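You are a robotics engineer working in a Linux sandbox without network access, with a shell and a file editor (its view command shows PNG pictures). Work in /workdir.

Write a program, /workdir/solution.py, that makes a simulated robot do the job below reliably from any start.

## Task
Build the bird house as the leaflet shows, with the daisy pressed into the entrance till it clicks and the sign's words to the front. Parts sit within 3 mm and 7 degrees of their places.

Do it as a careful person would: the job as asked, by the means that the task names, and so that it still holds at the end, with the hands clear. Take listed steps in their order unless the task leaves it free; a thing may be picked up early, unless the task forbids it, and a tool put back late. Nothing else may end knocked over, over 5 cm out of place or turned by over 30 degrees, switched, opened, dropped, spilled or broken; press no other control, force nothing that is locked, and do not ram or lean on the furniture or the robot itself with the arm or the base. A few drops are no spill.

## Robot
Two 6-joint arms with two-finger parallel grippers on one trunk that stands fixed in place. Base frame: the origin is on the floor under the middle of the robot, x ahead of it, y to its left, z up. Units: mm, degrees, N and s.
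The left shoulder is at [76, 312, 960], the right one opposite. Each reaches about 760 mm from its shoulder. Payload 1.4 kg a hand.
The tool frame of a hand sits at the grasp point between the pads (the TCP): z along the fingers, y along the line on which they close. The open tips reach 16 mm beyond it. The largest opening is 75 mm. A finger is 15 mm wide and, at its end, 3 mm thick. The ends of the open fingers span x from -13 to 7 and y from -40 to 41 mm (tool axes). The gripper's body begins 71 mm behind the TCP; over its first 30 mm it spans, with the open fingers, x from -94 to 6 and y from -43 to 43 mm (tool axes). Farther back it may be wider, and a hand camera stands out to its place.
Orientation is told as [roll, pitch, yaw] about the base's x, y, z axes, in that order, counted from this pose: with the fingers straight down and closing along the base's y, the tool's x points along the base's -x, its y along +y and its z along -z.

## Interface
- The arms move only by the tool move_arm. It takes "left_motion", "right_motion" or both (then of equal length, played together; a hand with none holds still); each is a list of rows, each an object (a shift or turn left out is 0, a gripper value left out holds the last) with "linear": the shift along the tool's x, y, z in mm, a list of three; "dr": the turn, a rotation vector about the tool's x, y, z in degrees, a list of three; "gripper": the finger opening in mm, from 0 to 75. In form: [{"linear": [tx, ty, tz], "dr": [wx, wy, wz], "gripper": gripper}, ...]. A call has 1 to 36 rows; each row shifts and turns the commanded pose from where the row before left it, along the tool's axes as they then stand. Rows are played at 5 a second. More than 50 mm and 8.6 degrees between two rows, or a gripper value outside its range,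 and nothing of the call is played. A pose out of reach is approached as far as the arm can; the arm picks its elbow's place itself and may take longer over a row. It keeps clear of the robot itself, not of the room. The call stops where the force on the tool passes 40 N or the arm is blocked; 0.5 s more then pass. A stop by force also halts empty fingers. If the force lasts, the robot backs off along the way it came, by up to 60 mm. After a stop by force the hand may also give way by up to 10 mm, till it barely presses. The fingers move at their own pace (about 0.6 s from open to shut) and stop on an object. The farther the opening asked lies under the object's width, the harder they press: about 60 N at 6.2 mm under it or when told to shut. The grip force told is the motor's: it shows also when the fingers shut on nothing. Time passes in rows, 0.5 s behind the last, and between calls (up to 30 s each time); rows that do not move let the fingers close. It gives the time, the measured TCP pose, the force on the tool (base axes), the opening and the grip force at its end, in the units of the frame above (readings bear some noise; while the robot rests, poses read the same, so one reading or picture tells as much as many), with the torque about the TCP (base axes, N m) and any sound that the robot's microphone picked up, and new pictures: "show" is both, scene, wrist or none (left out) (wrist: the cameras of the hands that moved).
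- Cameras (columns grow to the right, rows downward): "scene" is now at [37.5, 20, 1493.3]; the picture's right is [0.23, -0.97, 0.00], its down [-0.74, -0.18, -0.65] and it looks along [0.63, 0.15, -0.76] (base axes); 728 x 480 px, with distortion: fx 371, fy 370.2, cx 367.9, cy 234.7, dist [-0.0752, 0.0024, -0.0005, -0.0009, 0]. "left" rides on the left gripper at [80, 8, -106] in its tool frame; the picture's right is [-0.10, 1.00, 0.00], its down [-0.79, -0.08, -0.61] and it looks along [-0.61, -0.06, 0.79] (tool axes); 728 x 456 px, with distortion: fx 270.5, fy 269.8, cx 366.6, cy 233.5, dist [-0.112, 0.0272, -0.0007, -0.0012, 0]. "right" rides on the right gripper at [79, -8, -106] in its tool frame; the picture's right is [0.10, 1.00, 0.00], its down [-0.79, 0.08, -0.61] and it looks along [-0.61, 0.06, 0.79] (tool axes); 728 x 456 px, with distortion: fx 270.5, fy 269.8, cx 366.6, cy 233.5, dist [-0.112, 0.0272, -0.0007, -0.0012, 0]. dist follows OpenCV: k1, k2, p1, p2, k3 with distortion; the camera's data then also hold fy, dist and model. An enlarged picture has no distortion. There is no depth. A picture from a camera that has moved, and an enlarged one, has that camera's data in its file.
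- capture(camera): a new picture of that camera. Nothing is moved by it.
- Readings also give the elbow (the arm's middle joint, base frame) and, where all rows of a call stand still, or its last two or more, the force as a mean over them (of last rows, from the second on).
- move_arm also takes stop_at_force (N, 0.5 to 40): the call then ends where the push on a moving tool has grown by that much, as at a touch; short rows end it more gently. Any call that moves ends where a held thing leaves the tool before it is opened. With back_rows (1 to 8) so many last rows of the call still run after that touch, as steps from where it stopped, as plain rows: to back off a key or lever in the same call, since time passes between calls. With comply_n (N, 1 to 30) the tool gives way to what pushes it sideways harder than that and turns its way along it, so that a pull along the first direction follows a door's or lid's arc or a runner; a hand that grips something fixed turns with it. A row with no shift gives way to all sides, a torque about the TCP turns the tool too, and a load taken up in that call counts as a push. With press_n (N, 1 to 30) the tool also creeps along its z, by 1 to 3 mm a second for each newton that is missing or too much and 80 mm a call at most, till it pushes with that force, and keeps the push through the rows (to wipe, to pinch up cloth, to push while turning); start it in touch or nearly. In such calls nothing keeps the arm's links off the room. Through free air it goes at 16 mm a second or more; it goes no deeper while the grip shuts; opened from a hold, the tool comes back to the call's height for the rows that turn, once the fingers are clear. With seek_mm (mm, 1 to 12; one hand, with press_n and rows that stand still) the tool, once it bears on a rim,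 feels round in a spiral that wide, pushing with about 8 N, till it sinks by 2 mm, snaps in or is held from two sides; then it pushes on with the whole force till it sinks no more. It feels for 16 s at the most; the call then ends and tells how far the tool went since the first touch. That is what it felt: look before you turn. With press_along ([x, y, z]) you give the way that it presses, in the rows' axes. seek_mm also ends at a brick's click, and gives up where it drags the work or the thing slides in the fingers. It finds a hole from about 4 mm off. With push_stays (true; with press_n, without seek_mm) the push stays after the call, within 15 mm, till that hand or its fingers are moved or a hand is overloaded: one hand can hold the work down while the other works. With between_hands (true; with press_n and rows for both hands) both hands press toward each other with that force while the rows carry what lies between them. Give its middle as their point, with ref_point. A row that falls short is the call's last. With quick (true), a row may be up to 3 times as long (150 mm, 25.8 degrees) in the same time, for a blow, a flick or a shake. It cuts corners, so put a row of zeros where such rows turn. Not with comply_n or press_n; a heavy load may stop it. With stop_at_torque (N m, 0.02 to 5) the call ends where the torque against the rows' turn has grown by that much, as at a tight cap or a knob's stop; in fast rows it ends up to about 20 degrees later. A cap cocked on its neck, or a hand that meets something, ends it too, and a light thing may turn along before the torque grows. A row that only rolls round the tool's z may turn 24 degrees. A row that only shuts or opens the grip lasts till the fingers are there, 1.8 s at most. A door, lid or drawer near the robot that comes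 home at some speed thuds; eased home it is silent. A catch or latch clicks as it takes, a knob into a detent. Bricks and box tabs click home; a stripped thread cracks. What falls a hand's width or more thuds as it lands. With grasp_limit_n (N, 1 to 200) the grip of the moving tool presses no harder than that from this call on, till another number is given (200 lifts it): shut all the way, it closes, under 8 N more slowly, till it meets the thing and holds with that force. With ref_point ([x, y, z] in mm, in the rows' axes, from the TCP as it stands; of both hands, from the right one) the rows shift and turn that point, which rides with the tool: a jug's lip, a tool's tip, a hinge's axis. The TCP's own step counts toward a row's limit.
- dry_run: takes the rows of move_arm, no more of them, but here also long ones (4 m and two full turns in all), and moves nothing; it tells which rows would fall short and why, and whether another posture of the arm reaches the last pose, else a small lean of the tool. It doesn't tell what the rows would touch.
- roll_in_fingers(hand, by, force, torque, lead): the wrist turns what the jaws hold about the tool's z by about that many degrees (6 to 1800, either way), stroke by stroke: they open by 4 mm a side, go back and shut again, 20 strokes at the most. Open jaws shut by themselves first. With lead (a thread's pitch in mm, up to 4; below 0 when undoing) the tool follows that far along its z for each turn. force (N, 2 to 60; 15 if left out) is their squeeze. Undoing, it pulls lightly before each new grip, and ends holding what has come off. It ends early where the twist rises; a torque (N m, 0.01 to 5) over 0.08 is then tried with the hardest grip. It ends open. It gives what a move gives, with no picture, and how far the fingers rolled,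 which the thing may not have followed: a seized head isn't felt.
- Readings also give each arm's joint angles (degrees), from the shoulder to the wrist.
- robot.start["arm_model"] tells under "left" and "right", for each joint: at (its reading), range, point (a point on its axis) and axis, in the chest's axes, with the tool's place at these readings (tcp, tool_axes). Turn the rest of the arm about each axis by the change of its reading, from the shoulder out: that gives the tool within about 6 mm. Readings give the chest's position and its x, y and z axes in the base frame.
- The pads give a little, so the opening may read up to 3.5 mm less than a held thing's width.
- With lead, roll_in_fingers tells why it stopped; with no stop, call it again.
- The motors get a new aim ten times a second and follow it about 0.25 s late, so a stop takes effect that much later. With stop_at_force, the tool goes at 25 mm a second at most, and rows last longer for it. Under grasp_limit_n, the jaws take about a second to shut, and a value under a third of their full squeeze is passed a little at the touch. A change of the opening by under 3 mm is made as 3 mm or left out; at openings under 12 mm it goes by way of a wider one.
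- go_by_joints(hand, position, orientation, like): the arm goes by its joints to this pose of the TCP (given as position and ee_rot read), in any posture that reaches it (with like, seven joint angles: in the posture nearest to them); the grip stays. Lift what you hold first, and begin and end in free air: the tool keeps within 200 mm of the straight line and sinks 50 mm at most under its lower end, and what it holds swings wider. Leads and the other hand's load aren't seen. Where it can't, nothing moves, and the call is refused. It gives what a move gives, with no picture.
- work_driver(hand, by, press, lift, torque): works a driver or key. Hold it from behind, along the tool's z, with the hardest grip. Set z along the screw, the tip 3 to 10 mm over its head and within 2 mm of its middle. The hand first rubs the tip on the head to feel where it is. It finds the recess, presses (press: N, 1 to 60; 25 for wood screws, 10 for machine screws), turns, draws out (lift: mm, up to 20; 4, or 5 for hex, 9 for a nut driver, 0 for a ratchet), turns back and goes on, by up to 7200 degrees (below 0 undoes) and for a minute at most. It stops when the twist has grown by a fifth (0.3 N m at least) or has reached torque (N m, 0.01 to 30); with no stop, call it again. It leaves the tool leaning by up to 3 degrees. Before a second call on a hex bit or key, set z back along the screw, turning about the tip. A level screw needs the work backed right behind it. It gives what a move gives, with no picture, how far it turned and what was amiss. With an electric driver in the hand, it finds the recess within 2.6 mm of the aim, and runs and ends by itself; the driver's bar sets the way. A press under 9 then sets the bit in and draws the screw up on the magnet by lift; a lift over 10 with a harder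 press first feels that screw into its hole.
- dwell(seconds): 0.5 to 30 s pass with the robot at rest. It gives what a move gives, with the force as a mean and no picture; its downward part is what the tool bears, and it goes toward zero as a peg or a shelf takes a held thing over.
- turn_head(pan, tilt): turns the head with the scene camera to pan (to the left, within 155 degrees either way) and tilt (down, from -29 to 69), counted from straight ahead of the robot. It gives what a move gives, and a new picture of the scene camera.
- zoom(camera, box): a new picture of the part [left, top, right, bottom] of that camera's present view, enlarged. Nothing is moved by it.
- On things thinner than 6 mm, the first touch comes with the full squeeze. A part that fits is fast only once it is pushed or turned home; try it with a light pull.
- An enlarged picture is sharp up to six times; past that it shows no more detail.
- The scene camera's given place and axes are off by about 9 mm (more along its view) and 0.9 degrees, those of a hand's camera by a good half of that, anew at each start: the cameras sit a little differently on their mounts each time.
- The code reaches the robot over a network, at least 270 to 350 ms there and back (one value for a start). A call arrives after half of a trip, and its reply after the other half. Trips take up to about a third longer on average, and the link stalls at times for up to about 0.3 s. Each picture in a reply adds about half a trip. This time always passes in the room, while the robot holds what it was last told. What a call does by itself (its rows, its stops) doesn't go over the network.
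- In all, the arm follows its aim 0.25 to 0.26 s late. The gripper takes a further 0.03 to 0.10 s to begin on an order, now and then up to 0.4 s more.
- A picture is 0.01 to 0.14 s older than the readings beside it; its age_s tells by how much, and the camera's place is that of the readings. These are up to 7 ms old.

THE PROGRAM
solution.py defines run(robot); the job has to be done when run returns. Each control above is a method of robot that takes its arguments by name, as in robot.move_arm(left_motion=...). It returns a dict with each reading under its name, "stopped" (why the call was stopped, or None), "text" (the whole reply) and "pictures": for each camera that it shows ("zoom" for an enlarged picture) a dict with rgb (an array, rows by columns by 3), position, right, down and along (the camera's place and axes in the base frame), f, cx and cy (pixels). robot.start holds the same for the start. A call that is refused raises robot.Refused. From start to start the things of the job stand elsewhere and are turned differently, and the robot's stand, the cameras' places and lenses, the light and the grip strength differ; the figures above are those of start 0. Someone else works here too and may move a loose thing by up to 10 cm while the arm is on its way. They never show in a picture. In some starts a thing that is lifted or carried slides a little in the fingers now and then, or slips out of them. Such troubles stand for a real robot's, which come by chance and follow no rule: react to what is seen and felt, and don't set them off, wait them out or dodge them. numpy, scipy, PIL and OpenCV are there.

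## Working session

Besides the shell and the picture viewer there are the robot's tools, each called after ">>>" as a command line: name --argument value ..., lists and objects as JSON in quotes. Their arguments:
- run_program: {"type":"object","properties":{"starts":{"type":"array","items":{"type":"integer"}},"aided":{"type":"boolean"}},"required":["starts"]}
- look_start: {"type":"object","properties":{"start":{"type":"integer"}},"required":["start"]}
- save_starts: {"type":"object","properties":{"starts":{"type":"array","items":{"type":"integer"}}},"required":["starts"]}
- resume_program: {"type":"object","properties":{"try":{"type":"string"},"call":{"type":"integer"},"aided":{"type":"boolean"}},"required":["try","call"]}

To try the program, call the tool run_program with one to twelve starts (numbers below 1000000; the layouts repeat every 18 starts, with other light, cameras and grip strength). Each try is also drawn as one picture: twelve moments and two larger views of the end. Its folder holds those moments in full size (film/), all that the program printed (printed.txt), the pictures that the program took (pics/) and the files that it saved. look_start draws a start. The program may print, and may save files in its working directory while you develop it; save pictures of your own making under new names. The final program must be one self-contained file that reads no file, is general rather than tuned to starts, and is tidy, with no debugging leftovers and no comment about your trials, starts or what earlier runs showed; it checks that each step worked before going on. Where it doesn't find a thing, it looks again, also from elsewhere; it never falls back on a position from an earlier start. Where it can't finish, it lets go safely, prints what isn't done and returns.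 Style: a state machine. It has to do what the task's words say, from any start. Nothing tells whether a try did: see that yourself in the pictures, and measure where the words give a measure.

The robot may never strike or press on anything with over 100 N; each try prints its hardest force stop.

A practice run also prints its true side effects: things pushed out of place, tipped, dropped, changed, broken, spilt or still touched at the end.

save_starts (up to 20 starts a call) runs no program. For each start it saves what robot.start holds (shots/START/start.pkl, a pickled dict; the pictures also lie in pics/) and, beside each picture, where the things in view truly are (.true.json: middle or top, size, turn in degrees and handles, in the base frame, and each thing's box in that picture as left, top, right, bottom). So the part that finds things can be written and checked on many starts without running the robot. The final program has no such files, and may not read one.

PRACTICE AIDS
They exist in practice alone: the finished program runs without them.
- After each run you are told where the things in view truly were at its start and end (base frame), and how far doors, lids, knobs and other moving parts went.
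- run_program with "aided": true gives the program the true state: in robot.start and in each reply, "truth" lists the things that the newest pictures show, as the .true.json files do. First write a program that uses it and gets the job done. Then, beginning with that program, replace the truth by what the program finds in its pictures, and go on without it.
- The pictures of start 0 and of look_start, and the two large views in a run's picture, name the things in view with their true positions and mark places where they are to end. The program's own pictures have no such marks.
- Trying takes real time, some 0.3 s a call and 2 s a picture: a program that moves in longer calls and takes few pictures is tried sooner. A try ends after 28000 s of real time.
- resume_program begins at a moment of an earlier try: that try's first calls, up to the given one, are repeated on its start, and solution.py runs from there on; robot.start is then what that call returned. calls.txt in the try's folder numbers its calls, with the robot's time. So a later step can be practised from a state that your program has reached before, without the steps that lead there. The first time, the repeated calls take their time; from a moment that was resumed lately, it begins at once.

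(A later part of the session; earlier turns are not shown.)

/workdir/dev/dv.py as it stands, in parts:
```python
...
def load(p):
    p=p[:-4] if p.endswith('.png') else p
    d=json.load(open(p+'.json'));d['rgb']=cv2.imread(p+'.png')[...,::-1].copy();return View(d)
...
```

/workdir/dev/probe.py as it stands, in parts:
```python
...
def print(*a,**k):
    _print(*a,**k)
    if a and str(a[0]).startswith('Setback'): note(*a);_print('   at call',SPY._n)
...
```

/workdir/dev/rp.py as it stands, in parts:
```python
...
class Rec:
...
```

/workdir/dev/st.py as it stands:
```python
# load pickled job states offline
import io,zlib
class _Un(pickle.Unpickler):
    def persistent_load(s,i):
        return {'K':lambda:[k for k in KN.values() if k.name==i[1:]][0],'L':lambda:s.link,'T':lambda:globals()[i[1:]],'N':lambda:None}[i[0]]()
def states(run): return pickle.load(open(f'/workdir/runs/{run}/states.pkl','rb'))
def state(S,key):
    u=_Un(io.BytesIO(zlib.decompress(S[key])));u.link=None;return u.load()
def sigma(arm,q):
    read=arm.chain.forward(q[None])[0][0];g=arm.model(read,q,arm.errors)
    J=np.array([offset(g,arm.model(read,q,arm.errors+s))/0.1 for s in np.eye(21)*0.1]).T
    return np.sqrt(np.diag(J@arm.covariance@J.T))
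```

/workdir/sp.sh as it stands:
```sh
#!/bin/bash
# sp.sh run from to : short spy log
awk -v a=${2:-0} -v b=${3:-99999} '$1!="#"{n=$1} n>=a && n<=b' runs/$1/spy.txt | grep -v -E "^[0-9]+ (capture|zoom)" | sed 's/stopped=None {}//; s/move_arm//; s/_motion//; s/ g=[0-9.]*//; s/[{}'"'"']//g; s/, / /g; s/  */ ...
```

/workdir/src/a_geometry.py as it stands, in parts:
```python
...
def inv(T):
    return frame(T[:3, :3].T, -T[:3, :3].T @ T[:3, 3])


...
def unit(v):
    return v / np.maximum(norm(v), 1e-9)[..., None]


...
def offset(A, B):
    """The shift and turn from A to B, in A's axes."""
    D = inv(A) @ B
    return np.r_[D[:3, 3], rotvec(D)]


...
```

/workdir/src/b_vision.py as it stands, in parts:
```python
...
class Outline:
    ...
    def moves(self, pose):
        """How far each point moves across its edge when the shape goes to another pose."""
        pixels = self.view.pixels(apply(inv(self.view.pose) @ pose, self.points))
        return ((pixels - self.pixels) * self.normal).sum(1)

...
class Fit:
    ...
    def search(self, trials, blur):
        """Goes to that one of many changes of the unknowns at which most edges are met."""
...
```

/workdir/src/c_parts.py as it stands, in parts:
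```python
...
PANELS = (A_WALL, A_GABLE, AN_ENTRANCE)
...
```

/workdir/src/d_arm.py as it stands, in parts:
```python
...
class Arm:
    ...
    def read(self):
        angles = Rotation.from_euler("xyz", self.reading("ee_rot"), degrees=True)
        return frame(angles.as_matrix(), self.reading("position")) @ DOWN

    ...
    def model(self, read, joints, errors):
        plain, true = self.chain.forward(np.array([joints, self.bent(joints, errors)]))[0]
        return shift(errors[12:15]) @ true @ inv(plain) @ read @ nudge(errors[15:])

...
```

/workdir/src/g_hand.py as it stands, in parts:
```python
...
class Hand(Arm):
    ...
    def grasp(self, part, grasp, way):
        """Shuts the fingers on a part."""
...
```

```bash
cd /workdir && ./sp.sh 044_start242 325 366 170; grep -E "^(35[5-9]|360) " runs/044_start242/vision.txt | cut -c1-140
```

```text
325 left: 6 t=667.8 p=[488.0 -11.6 948.1] r=[2.8 -46.1 -90.6] f=[2.6 -0.2 0.0] gap=69.6 
326 left: 4 t=669.4 p=[487.1 -11.8 937.1] r=[2.6 -46.0 -90.5] f=[-0.4 1.1 -1.0] gap=69.6 
327 left: 4 t=671.2 p=[487.9 -11.9 928.5] r=[3.0 -46.2 -90.7] f=[0.8 -0.3 0.4] gap=69.6 
328 left: 4 t=673.0 p=[487.9 -12.1 920.7] r=[3.2 -46.2 -90.8] f=[0.4 0.5 -0.2] gap=69.6 
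329 left: 4 t=674.7 p=[487.6 -12.7 914.1] r=[3.3 -46.3 -91.0] f=[-4.8 1.8 -0.6] gap=69.6 
330 left: 4 t=676.4 p=[488.1 -11.6 907.1] r=[3.2 -46.2 -90.8] f=[0.4 -0.1 0.0] gap=69.6 
331 left: 4 t=678.2 p=[488.4 -11.8 901.9] r=[3.5 -46.3 -91.0] f=[-0.3 0.4 0.9] gap=69.6 
332 left: 2 t=679.4 p=[487.8 -12.2 897.1] r=[3.4 -46.2 -90.9] f=[0.1 0.2 0.7] gap=69.6 
333 left: 2 t=680.7 p=[487.8 -11.8 895.6] r=[3.2 -46.2 -90.8] f=[-0.5 0.7 -0.1] gap=69.6 
334 left: 4 t=682.4 p=[487.3 -11.7 897.1] r=[3.3 -46.4 -90.9] f=[6.3 -2.8 0.2] gap=69.6 
# push_home [-0.3 -1.4 28.1 -0.5 -0.5 0. ]
# release side wall 4 L71/45
335 left: 1 t=683.6 p=[487.4 -12.2 897.4] r=[3.4 -46.4 -91.0] f=[2.6 -1.0 -0.3] gap=75.1 
336 left: 8 t=686.1 p=[485.8 0.4 938.0] r=[3.1 -46.4 -90.6] f=[-0.1 -0.5 -0.7] gap=75.1 
# check side wall 4 L71/45
# seat (np.True_ array([ 0. 0. -0.4 -0.1 0.1 0. ]))
# survey side wall 4 L71/45
339 left: 36 t=699.4 p=[212.9 526.6 1014.6] r=[-1.0 -5.9 50.7] f=[-1.6 -0.1 -1.2] gap=75.1 
340 left: 1 t=700.5 p=[197.8 528.0 1017.4] r=[-0.3 -5.4 54.6] f=[1.3 1.6 1.0] gap=75.1 
341 turn_head pan: 0 tilt: 52 t=701.9 p=[195.6 -523.9 1019.1] r=[0.0 -5.2 -55.1] f=[-0.2 0.7 0.3] gap=75.1 
# choose side wall None
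# plan_righting side wall None
# pick side wall 5 L71/40
345 left: 18 t=709.4 p=[511.5 423.5 904.8] r=[0.1 -42.8 5.6] f=[4.4 -0.1 1.2] gap=75.1 
348 left: 3 t=712.7 p=[517.3 425.6 885.4] r=[1.3 -42.9 4.5] f=[-0.1 0.5 1.2] gap=75.1 
349 left: 1 t=713.9 p=[516.1 425.8 883.9] r=[1.2 -42.6 4.7] f=[-3.3 -1.3 -0.4] gap=75.1 
350 left: 6 t=716.0 p=[522.4 426.6 860.8] r=[1.7 -42.1 4.4] f=[0.7 0.5 2.6] gap=75.1 
351 left: 1 t=717.8 p=[522.7 426.1 860.7] r=[1.5 -41.9 4.5] f=[-2.4 0.0 1.5] gap=69.6 
352 left: 6 t=719.9 p=[514.0 423.9 877.7] r=[0.6 -39.1 5.4] f=[-0.7 -0.4 -4.6] gap=69.6 
# steady side wall 5 L71/40
# carry side wall 5 L71/40
353 left: 18 t=724.6 p=[553.3 106.1 1037.5] r=[25.8 -33.1 -99.6] f=[2.5 4.5 2.0] gap=69.6 
356 dwell seconds: 1 t=727.7 p=[195.6 -523.8 1019.1] r=[0.0 -5.2 -55.1] f=[0.9 0.0 0.3] gap=75.1 
# holderr [ 4.3 0. -3.7 -0.1 -2.2 0.2]
# Setback: the plate or board is not where it was.
# recover side wall 5 L71/40
# survey side wall 5 L71/40
360 left: 34 t=741.7 p=[370.0 430.3 1007.2] r=[-7.5 -4.6 -10.0] f=[1.3 1.0 1.1] gap=69.6 TEXT left hand out of reach approached as far as the arm can: row 20 (row 20: joi
# Setback: the left arm was stopped on its way.
# recover side wall None
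# survey side wall None
361 left: 16 t=746.2 p=[190.5 523.5 1022.3] r=[0.1 -4.6 54.9] f=[1.2 2.3 1.4] gap=69.6 
362 turn_head pan: 0 tilt: 52 t=747.6 p=[195.6 -523.8 1019.1] r=[0.0 -5.2 -55.1] f=[1.2 -0.5 0.3] gap=75.1 
# Setback: the left board is not to be seen.
# recover side wall None
# survey side wall None
365 turn_head pan: 18 tilt: 52 t=753.3 p=[195.6 -523.8 1019.1] r=[0.0 -5.2 -55.1] f=[-1.2 -0.1 1.1] gap=75.1 
359 side wall sup=0.50 n=70 d=[ 0.13 -0.73  0.62 -0.15  0.04  0.2 ] at=[573.9 102.2 934.9] yaw=2.1 up=0.96
359 side wall sup=0.59 n=68 d=[-0.47 -1.35  0.1   0.18 -0.02  0.17] at=[573.5 101.6 934.2] yaw=2.1 up=0.96
359 side wall sup=0.79 n=70 d=[-0.32 -1.82 -0.45  2.25  0.17  0.07] at=[573.8 101.1 933.7] yaw=2.0 up=0.96
359 plate sup=0.28 n=97 d=[-0.65 -0.26  0.19 -0.01 -0.07 -0.25] at=[474.3  37.5 766.2] yaw=-90.5 up=1.00
359 plate sup=0.27 n=97 d=[-1.71 -0.61  0.2  -0.04 -0.14  0.05] at=[474.   38.6 766.2] yaw=-90.2 up=1.00
359 plate sup=0.35 n=74 d=[-1.74  5.3  -1.12  0.3   0.68  0.35] at=[479.9  19.  773.3] yaw=-89.9 up=1.00
359 plate sup=0.35 n=79 d=[-0.5   0.73 -0.71  0.06  0.14 -0.04] at=[480.6  19.5 772.6] yaw=-89.9 up=1.00
359 plate sup=0.29 n=125 d=[ 0.37 -0.13 -0.15  0.05  0.03 -0.24] at=[479.8  18.6 773.1] yaw=-90.1 up=1.00
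359 house sup=0.25 n=657 d=[ 1.63 -1.72  0.07  0.21  0.1   0.65] at=[472.9  35.2 766.1] yaw=-89.6 up=1.00
359 house sup=0.27 n=622 d=[ 0.38  2.75 -0.62 -0.03 -0.01  0.51] at=[477.4  36.4 765.4] yaw=-89.7 up=1.00
359 house sup=0.33 n=390 d=[1.5  4.8  0.77 0.04 0.8  1.85] at=[459.8  15.7 766.8] yaw=-88.4 up=1.00
359 house sup=0.33 n=381 d=[ 4.1   0.48  1.09  0.21 -0.05  0.24] at=[460.4  11.7 763.6] yaw=-88.1 up=1.00
359 house sup=0.29 n=755 d=[ 0.35  0.22 -0.76  0.04  0.25  0.28] at=[460.6  11.4 762.9] yaw=-87.8 up=1.00
```

```bash
cd /workdir && ./sp.sh 044_start245 192 222 170; grep -E "^(21[0-6]) " runs/044_start245/vision.txt | cut -c1-140;  ./sp.sh 044_start241 372 400 170
```

```text
192 left: 6 t=401.9 p=[518.3 -21.4 873.2] r=[-6.5 -37.0 -85.2] f=[-2.5 1.7 0.0] gap=19.2 TEXT left hand out of reach approached as far as the arm can: row 3 (row 3: the a
193 left: 4 t=402.9 p=[520.8 -23.1 878.5] r=[-5.4 -37.6 -85.9] f=[-4.9 3.2 0.2] gap=19.2 TEXT left hand out of reach approached as far as the arm can: row 1 (row 1: the a
194 left: 2 t=404.0 p=[519.6 -22.5 878.0] r=[-5.8 -37.3 -85.6] f=[-3.6 1.0 0.0] gap=19.2 TEXT left hand out of reach approached as far as the arm can: row 1 (row 1: the a
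# felt [0.0,0.0,18.6]
195 left: 6 t=405.4 p=[516.9 -20.7 881.4] r=[-6.3 -37.0 -85.4] f=[-1.0 0.7 0.3] gap=19.2 TEXT left hand out of reach approached as far as the arm can: row 3 (row 3: the a
196 left: 4 t=406.5 p=[519.6 -22.3 880.3] r=[-5.6 -37.4 -85.8] f=[-1.9 1.2 0.7] gap=19.2 TEXT left hand out of reach approached as far as the arm can: row 1 (row 1: the a
199 dwell seconds: 1 t=409.3 p=[195.9 -525.2 1018.8] r=[0.0 -5.0 -54.6] f=[0.6 0.1 -0.6] gap=28.2 
# holderr [0.9 0.1 0.3 0.6 0.2 0.2]
# mouth [[10.0 13.8 31.2]] rot [ 0.9 -0.8 -0.4] lag [0.1 0.7 0.7]
# felt [0.0,0.0,28.3]
# felt [0.0,0.0,28.3]
203 left: 6 t=414.5 p=[511.1 -17.8 864.6] r=[-9.1 -35.6 -83.8] f=[3.5 -1.6 -2.0] gap=19.2 TEXT left hand out of reach approached as far as the arm can: row 3 (row 3: the 
204 left: 4 t=416.1 p=[511.5 -17.1 903.8] r=[-2.8 -38.6 -87.1] f=[-0.2 -0.4 -0.3] gap=19.2 
205 left: 2 t=417.4 p=[507.8 -14.9 891.9] r=[-4.7 -37.7 -85.9] f=[1.8 0.1 -0.7] gap=19.2 
# holderr [1. 0.2 0.1 0.6 0.1 0. ]
# mouth [[-2.1 -7.3 38.0]] rot [ 2.1 -1. 0.3] lag [10.6 -1.2 10. ]
# felt [0.0,0.0,22.6]
# felt [0.0,0.0,22.6]
209 left: 4 t=422.1 p=[511.1 -16.0 885.3] r=[-7.8 -36.1 -83.8] f=[4.7 -1.9 0.1] gap=19.2 TEXT left hand out of reach approached as far as the arm can: row 3 (row 3: the a
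210 left: 4 t=423.1 p=[515.2 -17.9 891.7] r=[-6.1 -37.1 -84.8] f=[4.3 -1.5 1.8] gap=19.2 TEXT left hand out of reach approached as far as the arm can: row 1 (row 1: the a
211 left: 2 t=424.2 p=[513.7 -17.1 882.7] r=[-7.2 -36.3 -84.5] f=[2.3 -1.2 0.2] gap=19.2 TEXT left hand out of reach approached as far as the arm can: row 1 (row 1: the a
# holderr [1. 0.1 0.2 0.6 0.1 0.1]
# Setback: the plate or board is not where it was.
# recover post 0 L20/40
215 left: 4 t=431.6 p=[512.2 -16.3 880.0] r=[-7.8 -36.0 -84.1] f=[2.0 -0.7 0.0] gap=19.2 
216 left: 6 t=433.3 p=[516.7 -18.3 906.0] r=[-4.6 -37.8 -86.1] f=[-1.8 0.6 0.8] gap=19.2 TEXT left hand out of reach approached as far as the arm can: row 4 (row 4: the a
# Setback: the left arm was stopped on its way.
# recover post 0 L20/40
# survey post 0 L20/40
217 left: 36 t=441.6 p=[258.0 526.9 1023.6] r=[-1.2 -7.1 40.3] f=[3.1 0.7 -0.5] gap=19.2 
218 left: 4 t=443.3 p=[194.2 526.1 1023.5] r=[1.6 -4.5 54.8] f=[2.7 3.4 1.5] gap=19.2 
219 turn_head pan: 0 tilt: 52 t=444.6 p=[195.8 -525.2 1019.0] r=[0.0 -5.0 -54.6] f=[0.5 -0.4 -0.3] gap=28.2 
214 post sup=0.70 n=169 d=[ 0.81  0.49  0.78  0.4  -0.11  0.52] at=[503.3 -36.  804.8] yaw=-90.4 up=1.00
214 post sup=0.70 n=168 d=[0.84 0.49 0.77 0.41 0.05 0.54] at=[503.3 -36.  804.8] yaw=-90.4 up=1.00
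214 post sup=0.70 n=168 d=[0.93 0.48 0.69 0.43 0.21 0.58] at=[503.3 -36.1 804.7] yaw=-90.4 up=1.00
214 plate sup=0.15 n=101 d=[ 1.04  0.49 -0.38  0.01  0.02  0.04] at=[445.4   3.6 766.8] yaw=-90.7 up=1.00
214 plate sup=0.15 n=107 d=[ 0.31 -5.1   1.87 -0.22  0.07  0.22] at=[439.9   4.4 769.1] yaw=-90.5 up=1.00
214 plate sup=0.48 n=52 d=[-2.37  2.97 -3.29 -0.56  0.56  2.5 ] at=[428.4  26.6 755.5] yaw=-88.2 up=1.00
214 plate sup=0.57 n=48 d=[ 2.46 -2.06  0.54 -0.41 -0.3  -0.27] at=[426.3  24.  751.8] yaw=-88.6 up=1.00
214 plate sup=0.42 n=67 d=[ 0.17 -0.04 -0.25 -0.08 -0.05 -0.09] at=[426.3  23.9 751.5] yaw=-88.6 up=1.00
214 house sup=0.15 n=160 d=[-1.2  -0.58  0.4   0.02  0.04  0.06] at=[444.4   5.8 767.6] yaw=-90.7 up=1.00
214 house sup=0.15 n=160 d=[-0.95 -0.94  0.08 -0.07  0.05  0.04] at=[444.    5.6 767.3] yaw=-90.7 up=1.00
214 house sup=0.24 n=99 d=[-9.18 -1.48 -1.37  0.13  0.33  1.22] at=[463.2  33.4 757.4] yaw=-89.5 up=1.00
214 house sup=0.25 n=97 d=[ 1.8  -1.59  2.08 -0.26  0.3  -0.08] at=[461.6  31.5 755.2] yaw=-89.5 up=1.00
214 house sup=0.20 n=134 d=[-0.55 -0.86  0.44  0.05  0.01  0.07] at=[460.7  32.1 755.6] yaw=-89.5 up=1.00
372 turn_head pan: 0 tilt: 52 t=706.1 p=[194.8 -524.8 1020.4] r=[-0.1 -4.9 -54.8] f=[-0.3 0.6 -0.4] gap=28.1 
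# choose side wall None
# plan_righting side wall None
# pick plain gable 6 L71/40
# SLIDE plain gable 7.0 -6.1
376 left: 25 t=714.7 p=[565.7 309.5 920.6] r=[3.7 -43.2 -2.3] f=[4.0 -0.2 0.6] gap=75.1 
379 left: 3 t=717.4 p=[571.8 310.4 901.7] r=[4.3 -42.7 -1.2] f=[-0.6 1.2 0.6] gap=75.1 
380 left: 1 t=718.5 p=[571.7 310.3 898.9] r=[3.7 -43.0 -0.4] f=[1.4 -0.3 1.0] gap=75.1 
381 left: 6 t=720.6 p=[577.3 310.7 875.3] r=[3.8 -43.2 -0.8] f=[-0.4 -0.4 0.4] gap=75.1 
382 left: 1 t=722.3 p=[578.2 311.2 875.1] r=[3.9 -43.3 -0.9] f=[-2.0 -0.6 0.3] gap=69.4 
383 left: 6 t=724.4 p=[575.8 311.2 901.1] r=[3.9 -42.0 -0.8] f=[-0.4 -0.6 -1.1] gap=69.4 
# steady plain gable 6 L71/40
# carry plain gable 6 L71/40
384 left: 26 t=730.8 p=[499.0 -13.2 1004.7] r=[5.2 -39.7 -0.9] f=[2.4 -3.3 1.1] gap=69.4 
# holderr [-0.5 0. -1.1 -0.6 0.9 -0.5]
# Setback: the plain gable has slid in the fingers.
# recover plain gable 6 L71/40
# survey plain gable 6 L71/40
388 left: 36 t=741.2 p=[285.6 518.0 1025.0] r=[4.7 -8.6 45.1] f=[-0.8 -0.7 -1.1] gap=69.4 
389 left: 7 t=743.4 p=[196.7 525.5 1021.9] r=[0.4 -4.9 55.1] f=[2.3 2.6 1.8] gap=69.4 
390 turn_head pan: 0 tilt: 52 t=744.8 p=[194.8 -524.8 1020.4] r=[-0.1 -4.9 -54.8] f=[0.4 -0.7 -0.9] gap=28.1 
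# choose plain gable None
# stow plain gable None
393 left: 27 t=759.4 p=[534.4 289.5 874.2] r=[1.7 -8.3 54.6] f=[-4.9 1.0 -0.2] gap=69.4 
394 left: 5 t=761.3 p=[534.5 289.6 861.2] r=[1.8 -8.2 54.6] f=[1.7 0.1 1.1] gap=69.4 
395 left: 1 t=762.5 p=[532.9 290.0 858.6] r=[1.9 -8.2 54.6] f=[1.1 -0.3 -0.3] gap=75.1 
396 left: 4 t=764.2 p=[531.8 290.3 873.1] r=[2.2 -7.9 54.6] f=[-9.5 -0.7 -2.1] gap=75.1 
# survey plain gable None
397 left: 25 t=770.1 p=[197.1 525.6 1022.2] r=[0.4 -4.9 55.2] f=[1.2 0.6 0.7] gap=75.1 
398 turn_head pan: 0 tilt: 52 t=771.5 p=[194.8 -524.8 1020.4] r=[-0.1 -4.9 -54.8] f=[0.0 -0.2 0.6] gap=28.1 
```

```bash
cd /workdir && cat > dev/t83.py <<'E'
import glob,re,numpy as np,collections
R=collections.defaultdict(list)
for f in sorted(glob.glob('/workdir/runs/03[6-9]*/spy.txt')+glob.glob('/workdir/runs/04[2-9]*/spy.txt')):
    L=open(f).read().split('\n');moves=[]
    for l in L:
        if 'move_arm' in l and ' p=' in l: moves.append(l)
        if l.startswith('# steady') and len(moves)>1 and prev.split()[1:2]==['move_arm']:
            g=lambda l,k:np.array(eval(re.search(k+r'=(\[[^]]*\])',l).group(1)))
            a,b=moves[-2:];d=g(b,' p')-g(a,' p');k=re.sub(r' (\d+|None) .*','',l[9:])
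            R[k].append((round(d[2],1),d[:2].round(1).tolist(),(g(b,' r')-g(a,' r')).round(1).tolist(),g(b,' f')[2],f.split('/')[-2],b.split()[0],l.split()[-1]))
        prev=l
for k,v in R.items():
    v.sort();z=np.array([x[0] for x in v]);print(k,len(v),np.percentile(z,[0,2,10,50,90]))
    if 'wall' in k or 'gable' in k or k=='post':
        for x in v[:5]: print('    ',x)
E
python dev/t83.py; grep -E "^19[2-6] " runs/044_start245/spy.txt | grep -o "TEXT.*" | cut -c1-400 | head -2; grep -E "^360 " runs/044_start242/spy.txt | grep -o "TEXT.*" | cut -c1-400; python dev/show.py 044_start242 346 347 354 357 raw
```

```text
post 289 [18.9   26.428 30.    31.8   33.5  ]
     (np.float64(18.9), [-0.3, -0.9], [-1.5, 0.5, 1.5], np.float64(-1.2), '044_start245', '428', 'R20/50')
     (np.float64(23.1), [-0.9, -2.3], [0.6, 1.0, -0.5], np.float64(-0.3), '042_start220', '129', 'R20/50')
     (np.float64(25.5), [-1.9, -1.6], [0.5, 0.8, -0.3], np.float64(-0.9), '036_start130', '126', 'R20/50')
     (np.float64(25.6), [-1.4, -0.9], [0.3, 0.7, -0.1], np.float64(-0.4), '043_start232', '148', 'R20/30')
     (np.float64(26.2), [-1.1, -2.9], [0.3, 1.1, -0.2], np.float64(-2.2), '038_start147', '141', 'R20/40')
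side wall 145 [17.   26.54 27.9  30.4  32.76]
     (np.float64(17.0), [-8.7, -2.2], [-0.9, 2.8, 0.9], np.float64(-4.6), '044_start242', '352', 'L71/40')
     (np.float64(25.2), [-2.4, 1.1], [-0.8, 0.5, -0.3], np.float64(-0.7), '044_start245', '640', 'L71/70')
     (np.float64(26.1), [-2.9, -2.0], [-0.3, 1.2, 0.2], np.float64(-1.6), '036_start134', '298', 'L71/45')
     (np.float64(26.6), [-2.2, -0.8], [-0.3, 0.9, 0.2], np.float64(-1.9), '039_start152', '315', 'L71/40')
     (np.float64(27.0), [-1.9, 0.9], [0.6, 0.9, -0.4], np.float64(-1.3), '039_start155', '262', 'L71/50')
plain gable 70 [24.4  24.8  25.49 28.85 32.2 ]
     (np.float64(24.4), [-2.0, -0.3], [0.1, 1.0, -0.1], np.float64(-1.1), '043_start227', '397', 'L71/40')
     (np.float64(24.8), [-2.9, -0.9], [-0.4, 1.2, 0.2], np.float64(-1.6), '043_start230', '307', 'L71/40')
     (np.float64(24.8), [-2.9, 0.0], [-0.3, 1.1, 0.2], np.float64(-0.2), '043_start224', '368', 'L71/40')
     (np.float64(25.1), [-2.1, -0.9], [-0.5, 1.2, 0.2], np.float64(-1.2), '042_start221', '334', 'L71/40')
     (np.float64(25.3), [-1.7, -1.5], [-0.4, 0.9, 0.2], np.float64(-1.2), '039_start164', '336', 'L71/40')
entrance gable 69 [23.4   24.432 26.3   29.3   32.4  ]
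     (np.float64(23.4), [-2.1, 0.4], [0.2, 1.2, -0.2], np.float64(-2.3), '039_start152', '416', 'L71/40')
     (np.float64(24.0), [-2.7, 0.9], [0.2, 1.1, -0.2], np.float64(-1.4), '036_start134', '406', 'L71/40')
     (np.float64(25.2), [-2.9, 0.4], [0.4, 1.0, -0.2], np.float64(-0.5), '043_start227', '453', 'L71/40')
     (np.float64(25.4), [-0.3, -0.2], [0.3, 0.9, -0.2], np.float64(1.0), '039_start155', '433', 'L71/40')
     (np.float64(25.6), [-1.9, 1.0], [0.3, 1.1, -0.2], np.float64(0.0), '038_start151', '450', 'L71/40')
daisy 69 [27.1   27.408 28.5   30.6   32.22 ]
sign 69 [25.7   27.896 29.3   31.6   33.36 ]
fence 171 [20.   22.42 24.5  32.2  33.9 ]
roof 67 [21.5   21.992 23.    26.7   29.5  ]
bird 122 [15.3  15.9  20.6  27.15 31.18]
TEXT left hand out of reach, approached as far as the arm can: row 3 (row 3: the arm can't take that pose from this posture; short by 9.0 mm and 0.0 degrees)
TEXT left hand out of reach, approached as far as the arm can: row 1 (row 1: the arm can't take that pose from this posture; short by 15.0 mm and 1.0 degrees)
TEXT left hand out of reach, approached as far as the arm can: row 20 (row 20: joint 4 at its end (1 is at the shoulder); short by 9.0 mm and 2.0 degrees)
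```

View /workdir/dev/v.png

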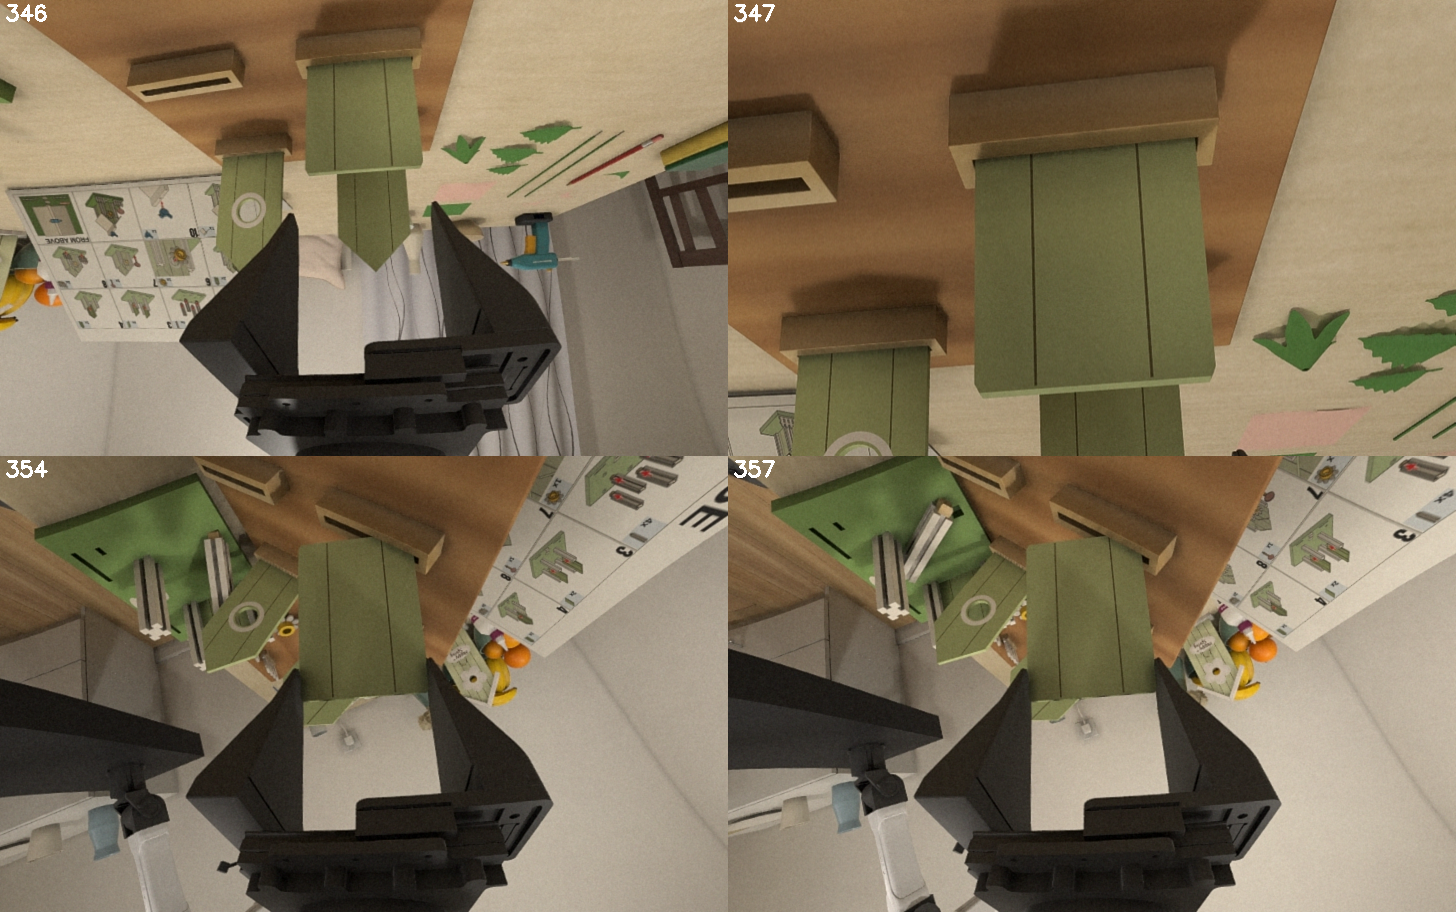

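```bash
cd /workdir && grep -E "^34[67] " runs/044_start242/vision.txt | cut -c1-150; cat > dev/t84.py <<'E'
exec(open('/workdir/dev/rp.py').read())
import os
out=[]
for d in sorted(glob.glob('/workdir/runs/03[6-9]*')+glob.glob('/workdir/runs/04[2-4]*')):
    run=d.split('/')[-1]
    if not os.path.exists(d+'/states.pkl'): continue
    S,PL=states(run);keys=list(S);L=pickle.load(open(d+'/log.pkl','rb'));spy=open(d+'/spy.txt').read()
    for k,key in enumerate(keys):
        if key[1]=='pick' and keys[k+1][1]=='steady':
            try: a=state(S,keys[k+1])
            except Exception as e: break
            if a.part.kind not in PANELS or a.plan.grasp.width<60: continue
            nxt=[q for q in keys[k+1:] if q[1] in('insert','recover')][0];b=state(S,nxt)
            ha=a.plan.arm;hb=[h for h in b.hands if h.name==ha.name][0]
            ch=offset(inv(ha.first_hold),inv(hb.hold))
            e=[e for e in L if key[0]<e[0]<=keys[k+1][0] and e[1]==a.part.kind.name];P=max(e[-2:],key=lambda e:e[5])[4]
            ps=[p for p in PL if key[0]<p[0]<=keys[k+1][0]];g,l=ps[-2][3],ps[-1][3];dd=offset(g,l)
            H=ha.model(g,ps[-2][4],ha.errors);lean=np.degrees(np.arcsin(P[:3,2]@unit(H[:3,2]*(1,1,0))))
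            miss=offset(H,P@a.plan.grasp.hand)
            out.append((abs(ch[4]),f'{run} {key[0]} {a.part.kind.name[:5]} {a.plan.grasp.tilt} rot {ch[4]:.1f} lean {lean:.1f} rise {(l-g)[2,3]:.0f} pitch {dd[4]:.1f} lag {offset(g,ps[-2][2]).round(1)} f {ps[-2][5]}'))
out.sort(reverse=True);print(len(out))
for o in out[:16]+out[100:108]: print(o[1])
E
timeout 550 python dev/t84.py
```

```text
346 left sup=0.87 n=135 d=[-3.42 -0.39 -2.43 -0.1   0.75  0.15] at=[557.5 368.  753.6] yaw=-86.2 up=1.00
346 left sup=0.87 n=135 d=[-3.42 -0.38 -2.42 -0.09  0.75  0.14] at=[557.5 368.  753.6] yaw=-86.3 up=1.00
347 side wall sup=0.97 n=39 d=[ 1.11  0.03  1.03  0.05 -0.06 -0.11] at=[533.  431.2 755.5] yaw=93.7 up=1.00
347 side wall sup=0.97 n=39 d=[ 1.17  0.02  1.05  0.03 -0.08 -0.16] at=[533.  431.2 755.6] yaw=93.6 up=1.00
274
044_start236 440 plain 40 rot 8.5 lean 0.3 rise 33 pitch 0.1 lag [ 4.4  2.9  4.3  0.4  0.5 -0.3] f [-2.  -0.4  0.1]
044_start241 375 plain 40 rot -5.2 lean 0.1 rise 26 pitch 1.3 lag [ 2.6 -0.5  1.9  0.2  0.  -0.1] f [-2.  -0.6  0.3]
036_start133 401 entra 40 rot -3.7 lean 0.2 rise 30 pitch 0.4 lag [-2.6  3.1  0.7 -0.1 -0.3  0. ] f [ 0.4  0.3 -0.4]
042_start222 251 side  30 rot -3.6 lean -0.2 rise 31 pitch 0.7 lag [ 0.6  2.   0.8 -0.   0.   0.1] f [-2.6  1.6  0.9]
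039_start160 374 entra 40 rot -3.6 lean 0.1 rise 30 pitch 0.5 lag [-1.  -1.2  0.4  0.3 -0.3  0. ] f [0.7 1.3 0.4]
036_start130 325 plain 40 rot 3.3 lean 0.3 rise 30 pitch 0.6 lag [-0.4  0.6  2.8  0.2 -0.5 -0.3] f [-0.3 -0.4  0. ]
044_start241 260 side  45 rot -3.1 lean -0.1 rise 29 pitch 0.6 lag [ 1.3 -0.   0.5  0.2 -0.2 -0.1] f [0.4 0.  1.3]
039_start160 227 side  40 rot -3.0 lean 0.1 rise 30 pitch 0.5 lag [ 1.   0.5  1.4  0.2  0.1 -0.1] f [ 0.5 -0.2  0.8]
042_start223 430 entra 40 rot 3.0 lean 0.1 rise 29 pitch 0.8 lag [-1.6  2.1  2.5  0.2  0.1 -0.1] f [-0.3 -0.3  0.4]
036_start142 242 side  40 rot -2.9 lean -0.1 rise 29 pitch 0.6 lag [ 1.2 -0.5  2.4 -0.1  0.2  0.1] f [-0.7 -0.7  2.7]
038_start153 228 side  40 rot -2.6 lean 0.1 rise 30 pitch 0.5 lag [-0.   0.2  2.6  0.3  0.1 -0.2] f [-0.1  0.   1. ]
042_start214 391 entra 40 rot 2.5 lean 0.3 rise 31 pitch 0.6 lag [ 3.6  1.8 -0.9 -0.  -0.4 -0.1] f [-0.8 -0.5 -0.9]
042_start219 353 plain 40 rot -2.4 lean 0.5 rise 32 pitch 0.6 lag [-1.2  1.6  1.5 -0.2  0.  -0.2] f [-1.6  0.4 -0.6]
038_start154 325 plain 40 rot 2.4 lean 0.6 rise 27 pitch 0.7 lag [-0.7 -1.2 -1.6 -0.1  0.1 -0.2] f [0.5 0.6 0. ]
044_start242 344 side  40 rot -2.2 lean 0.2 rise 17 pitch 2.8 lag [ 2.6  0.  -0.7 -0.3  0.3 -0.1] f [-2.4  0.   1.5]
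044_start244 336 plain 40 rot 1.6 lean 0.3 rise 26 pitch 1.2 lag [-0.3 -3.5  2.4 -0.1  0.2  0.1] f [-0.6 -0.5 -0.1]
036_start132 366 entra 30 rot 0.3 lean 0.2 rise 30 pitch 0.6 lag [ 1.2 -2.   0.5  0.1 -0.1  0.1] f [ 1.  -0.5  0.7]
039_start157 340 plain 40 rot 0.3 lean 0.5 rise 29 pitch 0.9 lag [ 2.7 -1.4  0.8  0.1  0.2  0. ] f [1.3 0.1 1.1]
036_start127 336 plain 30 rot 0.3 lean 0.7 rise 30 pitch 0.9 lag [-0.3  1.7 -0.2  0.   0.1 -0.2] f [0.5 0.8 1.5]
038_start151 377 plain 40 rot 0.3 lean 0.3 rise 31 pitch 0.5 lag [-1.4 -2.2 -0.4  0.2 -0.1 -0. ] f [ 1.3 -0.2 -0.5]
039_start162 311 plain 40 rot 0.3 lean 0.3 rise 32 pitch 0.7 lag [ 0.1 -1.6 -2.7 -0.1 -0.3 -0. ] f [-0.3 -0.5  0.8]
043_start229 335 plain 40 rot 0.3 lean 0.4 rise 27 pitch 0.8 lag [ 3.3  0.4  1.8 -0.2  0.2 -0.1] f [-0.2 -0.3  0.8]
044_start237 291 side  25 rot 0.3 lean 0.2 rise 31 pitch 0.3 lag [-0.   0.3  1.3 -0.1 -0.1  0.2] f [-0.5  0.3  2.4]
036_start127 384 entra 30 rot 0.3 lean 0.3 rise 27 pitch 1.0 lag [ 0.8  1.8  1.4 -0.2 -0.2 -0.1] f [-0.8  1.3  1.3]
```

```bash
cd /workdir && n=$(grep -n "^# carry post 0" runs/044_start245/spy.txt | head -1 | cut -d: -f1); grep -E "^# (pick|turn|Setb|carry|stow)" runs/044_start245/spy.txt | tr '\n' ';' | sed 's/# //g'; echo; ./sp.sh 044_start245 160 192 130; cat > dev/t85.py <<'E'
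exec(open('/workdir/dev/rp.py').read())
R=Rec('044_start245')
for p in R.PL:
    if 160<p[0]<215: print(p[0],p[1],p[4].round(1),(p[2]-p[3])[:3,3].round(1))
E
python dev/t85.py | head -24; for d in runs/03[6-9]* runs/04[2-4]*; do c=$(grep -c "out of reach" $d/spy.txt); [ $c -gt 0 ] && echo -n "${d#runs/}:$c "; done
```

```text
pick post 2 L20/40;carry post 2 L20/40;turn_plate post None;turn_plate post None;pick post 0 L20/40;carry post 0 L20/40;Setback: the plate or board is not where it was.;Setback: the left arm was stopped on its way.;carry post 0 L20/0.0;Setback: the post does not go in.;stow post None;carry post None L20/0.0;pick post 0 R20/50;carry post 0 R20/50;pick post 1 L20/30;carry post 1 L20/30;pick post 3 L20/30;carry post 3 L20/30;Setback: the post has slid in the fingers.;carry post 3 L20/0.0;pick side wall 4 L71/50;carry side wall 4 L71/50;pick side wall None L71/70;carry side wall None L71/70;Setback: the side wall does not go in.;carry side wall 5 L71/0.0;Setback: the side wall is not to be seen in its place.;pick side wall 5 L4/30;carry side wall 5 L4/30;Setback: the side wall has slid in the fingers.;stow side wall None;Setback: the side wall cannot be brought to its place.;
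# choose post None
# plan_righting post None
# pick post 0 L20/40
169 left: 35 t=369.7 p=[404.7 228.3 876.1] r=[1.8 -36.3 7.8] f=[0.3 -0.1 1.0] gap=34.4 
172 left: 3 t=372.6 p=[414.5 229.7 858.8] r=[2.1 -35.7 6.7] f=[-2.0 -0.1 1.0] gap=34.4 
173 left: 6 t=374.6 p=[432.2 231.1 839.1] r=[1.5 -36.1 7.2] f=[-3.1 0.1 0.8] gap=34.4 
174 left: 1 t=375.9 p=[432.4 230.7 839.1] r=[1.1 -36.0 7.1] f=[-0.9 -0.7 0.2] gap=19.2 
175 left: 6 t=377.9 p=[432.2 230.7 868.9] r=[1.2 -35.9 7.0] f=[0.4 -0.4 -0.7] gap=19.2 
# steady post 0 L20/40
# carry post 0 L20/40
176 left: 27 t=384.3 p=[516.1 -13.1 874.5] r=[-6.3 -36.3 -84.4] f=[1.0 0.9 1.8] gap=19.2 
179 dwell seconds: 1 t=387.2 p=[195.9 -525.3 1018.6] r=[0.0 -5.0 -54.6] f=[1.0 -0.4 0.8] gap=28.2 
# holderr [1. 0.1 0.2 0.8 0.2 0.2]
# mouth [[-8.3 -3.7 16.0]] rot [0.4 0.3 1.1] lag [-3. -0.4 1.3]
# insert post 0 L20/40
183 left: 4 t=391.4 p=[512.8 -15.9 862.9] r=[-9.1 -35.5 -83.2] f=[2.7 -1.3 0.0] gap=19.2 TEXT left hand out of reach approached as
184 left: 4 t=392.5 p=[520.6 -21.1 880.2] r=[-5.5 -37.4 -85.6] f=[2.9 -2.1 0.5] gap=19.2 TEXT left hand out of reach approached as
185 left: 2 t=393.6 p=[522.4 -24.0 874.0] r=[-5.1 -37.7 -86.1] f=[1.6 -0.8 0.1] gap=19.2 TEXT left hand out of reach approached as
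# holderr [1. 0.2 0.2 0.8 0.2 0.1]
# mouth [[-2.3 -8.1 15.0]] rot [ 1.8 -1.1 -0. ] lag [0. 0. 0.]
189 left: 4 t=398.4 p=[518.0 -21.9 865.9] r=[-6.8 -36.8 -85.1] f=[-2.2 1.3 -0.5] gap=19.2 TEXT left hand out of reach approached a
190 left: 4 t=399.4 p=[518.2 -21.7 865.8] r=[-6.8 -36.8 -85.1] f=[-1.2 1.4 0.5] gap=19.2 TEXT left hand out of reach approached as
191 left: 2 t=400.5 p=[518.2 -21.7 865.8] r=[-6.8 -36.8 -85.1] f=[-1.8 0.5 0.6] gap=19.2 TEXT left hand out of reach approached as
# felt [0.0,0.0,6.2]
192 left: 6 t=401.9 p=[518.3 -21.4 873.2] r=[-6.5 -37.0 -85.2] f=[-2.5 1.7 0.0] gap=19.2 TEXT left hand out of reach approached as
169 left [ 16.8   3.6 130.   13.4 106.   20.5] [ 0.2 -0.3 -3.1]
172 left [ 15.9   7.8 129.6   9.7 104.9  18.8] [ 2.2 -0.7 -1.1]
173 left [ 14.6  13.6 128.3   4.5 104.1  18. ] [ 1.7 -1.2 -0.8]
174 left [ 14.5  13.5 128.4   4.3 103.5  17.8] [ 1.5 -0.8 -0.8]
175 left [ 14.5   9.5 125.   11.9 103.6  17.8] [ 2.  -0.9  4.1]
176 left [ 28.   64.9  31.3  67.4  56.6 -53.4] [-0.7 -2.9 -2.7]
183 left [ 28.3  72.6  18.6  74.9  55.9 -53.6] [0. 0. 0.]
184 left [ 28.4  70.9  18.4  73.3  55.9 -53.8] [0. 0. 0.]
185 left [ 28.5  70.4  21.   70.9  55.8 -53.8] [0. 0. 0.]
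189 left [ 28.5  70.8  21.8  71.3  55.8 -53.8] [0. 0. 0.]
190 left [ 28.5  70.8  21.8  71.3  55.8 -53.8] [0. 0. 0.]
191 left [ 28.5  70.8  21.8  71.3  55.8 -53.8] [0. 0. 0.]
192 left [ 28.5  71.5  18.8  73.3  55.8 -53.8] [0. 0. 0.]
193 left [ 28.5  71.1  18.6  72.9  55.8 -53.8] [0. 0. 0.]
194 left [ 28.5  71.3  18.1  73.5  55.8 -53.8] [0. 0. 0.]
195 left [ 28.5  71.7  16.5  75.3  55.8 -53.9] [0. 0. 0.]
196 left [ 28.5  71.9  16.5  74.5  55.8 -53.9] [0. 0. 0.]
203 left [ 28.5  73.4  16.5  76.3  55.8 -53.9] [0. 0. 0.]
204 left [ 28.5  57.7  39.3  63.   56.2 -53.5] [ -5.9   4.4 -22.8]
205 left [ 28.5  58.4  40.4  63.   56.2 -53.4] [ -2.2   2.2 -14.3]
209 left [ 28.4  68.8  21.2  74.6  56.1 -53.2] [0. 0. 0.]
210 left [ 28.4  67.4  22.8  72.8  56.1 -53.2] [0. 0. 0.]
211 left [ 28.4  70.6  18.2  75.7  56.1 -53.7] [0. 0. 0.]
043_start235:1 044_start236:5 044_start240:1 044_start242:1 044_start245:16 
```

```bash
cd /workdir && for s in 044_start236 044_start240 043_start235; do awk '/^# (pick|carry|insert|survey|turn|set_r|release|check|search)/{st=$0} /out of reach/{t=$0; sub(/.*TEXT/,"",t); print $1, st, substr(t,55,100)}' runs/$s/spy.txt; done; cat > dev/t86.py <<'E'
exec(open('/workdir/dev/rp.py').read())
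import os
T=collections.defaultdict(list);C=collections.defaultdict(list)
for d in sorted(glob.glob('/workdir/runs/03[6-9]*')+glob.glob('/workdir/runs/04[2-4]*')):
    run=d.split('/')[-1]
    if not os.path.exists(d+'/states.pkl'): continue
    S,PL=states(run);keys=list(S);keys=[k for k in keys if k[1]!='held']
    for k,key in enumerate(keys[:-1]):
        if key[1] in('insert','pick'):
            try: a=state(S,key)
            except Exception as e: break
            ps=[p for p in PL if key[0]<p[0]<=keys[k+1][0]][1 if key[1]=='pick' else 0:]
            if ps: T[key[1],a.part.kind.name,a.plan.goal.step if key[1]=='insert' else '',a.plan.arm.name].append((round(min(p[4][2] for p in ps)),run[2:3]+run[9:],keys[k+1][0]-key[0],round(a.plan.cost,1)))
for k,v in sorted(T.items(),key=str):
    v.sort();print(k,len(v),'cost',np.percentile([x[3] for x in v],[10,50,90,100]),[x for x in v if x[0]<34][:7])
E
timeout 550 python dev/t86.py | sed 's/np.float64//g'
```

```text
827 # insert roof 12 R14/0.0  can: row 3 (row 3: the arm can't take that pose from this posture; short by 5.0 mm and 0.0 degrees)
832 # insert roof 12 R14/0.0  can: row 3 (row 3: the arm can't take that pose from this posture; short by 5.0 mm and 0.0 degrees)
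839 # insert roof 12 R14/0.0  can: row 4 (row 4: the arm can't take that pose from this posture; short by 8.0 mm and 0.0 degrees)
845 # insert roof 12 R14/0.0  can: row 3 (row 3: the arm can't take that pose from this posture; short by 8.0 mm and 0.0 degrees)
846 # insert roof 12 R14/0.0  can: row 1 (row 1: the arm can't take that pose from this posture; short by 5.0 mm and 1.0 degrees)
462 # pick daisy 8 R30/-10  can: row 3 (row 3: the arm would meet the robot's body; short by 4.0 mm and 0.0 degrees)
466 # pick daisy 8 R30/-20 can: row 4 (row 4: the arm would meet the other arm; short by 4.0 mm and 0.0 degrees)
('insert', 'bird', 13, 'left') 2 cost [2.53 2.65 2.77 2.8 ] []
('insert', 'bird', 13, 'right') 77 cost [2.1  2.4  3.84 5.4 ] [(25, '8149', 16, (2.5)), (27, '4239', 12, (2.5)), (29, '9152', 16, (3.8))]
('insert', 'bird', None, 'right') 44 cost [ 6.3  12.25 21.91 30.8 ] []
('insert', 'daisy', 8, 'right') 69 cost [2.5  2.7  3.52 4.6 ] []
('insert', 'entrance gable', 7, 'left') 69 cost [1.8 2.  2.2 4. ] []
('insert', 'fence', 10, 'left') 23 cost [2.3 2.5 3.1 3.1] []
('insert', 'fence', 10, 'right') 46 cost [1.6  2.25 2.95 5.9 ] []
('insert', 'fence', 11, 'right') 70 cost [1.49 2.3  3.11 9.1 ] []
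('insert', 'fence', None, 'left') 3 cost [7.84 8.   8.24 8.3 ] []
('insert', 'fence', None, 'right') 37 cost [4.2 6.7 7.1 7.3] []
('insert', 'plain gable', 6, 'left') 69 cost [2.  2.2 2.5 2.9] [(25, '6133', 37, (2.5)), (27, '2223', 33, (2.8)), (28, '8151', 28, (2.8))]
('insert', 'post', 0, 'left') 54 cost [0.9  1.1  1.37 3.6 ] [(16, '4245', 32, (1.8))]
('insert', 'post', 0, 'right') 21 cost [0.8 1.2 1.6 2.2] []
('insert', 'post', 1, 'left') 72 cost [0.7 0.8 1.  1.3] []
('insert', 'post', 2, 'left') 72 cost [0.7  0.7  0.99 1.2 ] []
('insert', 'post', 3, 'left') 72 cost [0.6 0.7 0.8 0.9] []
('insert', 'post', None, 'left') 1 cost [0.3 0.3 0.3 0.3] []
('insert', 'roof', 12, 'right') 71 cost [0.7 1.1 1.4 3.3] [(16, '4236', 46, (1.2))]
('insert', 'roof', None, 'right') 1 cost [6.2 6.2 6.2 6.2] []
('insert', 'side wall', 4, 'left') 72 cost [2.3 2.5 3.1 5.4] []
('insert', 'side wall', 5, 'left') 72 cost [2.11 2.4  3.55 5.  ] []
('insert', 'side wall', None, 'left') 1 cost [13.5 13.5 13.5 13.5] []
('insert', 'sign', 9, 'left') 4 cost [3.71 4.25 5.49 6.  ] []
('insert', 'sign', 9, 'right') 65 cost [2.4 2.8 3.3 5.7] [(33, '4240', 16, (5.7))]
('pick', 'bird', '', 'left') 2 cost [2.53 2.65 2.77 2.8 ] []
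('pick', 'bird', '', 'right') 154 cost [ 2.2   3.15 21.7  30.8 ] [(32, '3226', 8, (30.8))]
('pick', 'daisy', '', 'right') 70 cost [2.5  2.7  3.51 4.6 ] []
('pick', 'entrance gable', '', 'left') 70 cost [1.8 2.  2.2 4. ] []
('pick', 'fence', '', 'left') 26 cost [2.3  2.5  5.45 8.3 ] []
('pick', 'fence', '', 'right') 145 cost [1.6 2.4 6.7 9.1] []
('pick', 'plain gable', '', 'left') 70 cost [2.   2.2  2.51 3.1 ] []
('pick', 'post', '', 'left') 268 cost [0.7 0.8 1.2 1.8] []
('pick', 'post', '', 'right') 21 cost [0.8 1.2 1.6 2.2] [(26, '9155', 9, (2.2))]
('pick', 'roof', '', 'right') 72 cost [0.8  1.1  1.49 3.3 ] []
('pick', 'side wall', '', 'left') 145 cost [ 2.2   2.5   3.82 13.5 ] []
('pick', 'sign', '', 'left') 4 cost [3.71 4.25 5.49 6.  ] [(27, '9165', 13, (4.3)), (30, '2219', 9, (4.2)), (33, '6132', 12, (6.0))]
('pick', 'sign', '', 'right') 65 cost [2.4 2.8 3.3 5.7] []
```

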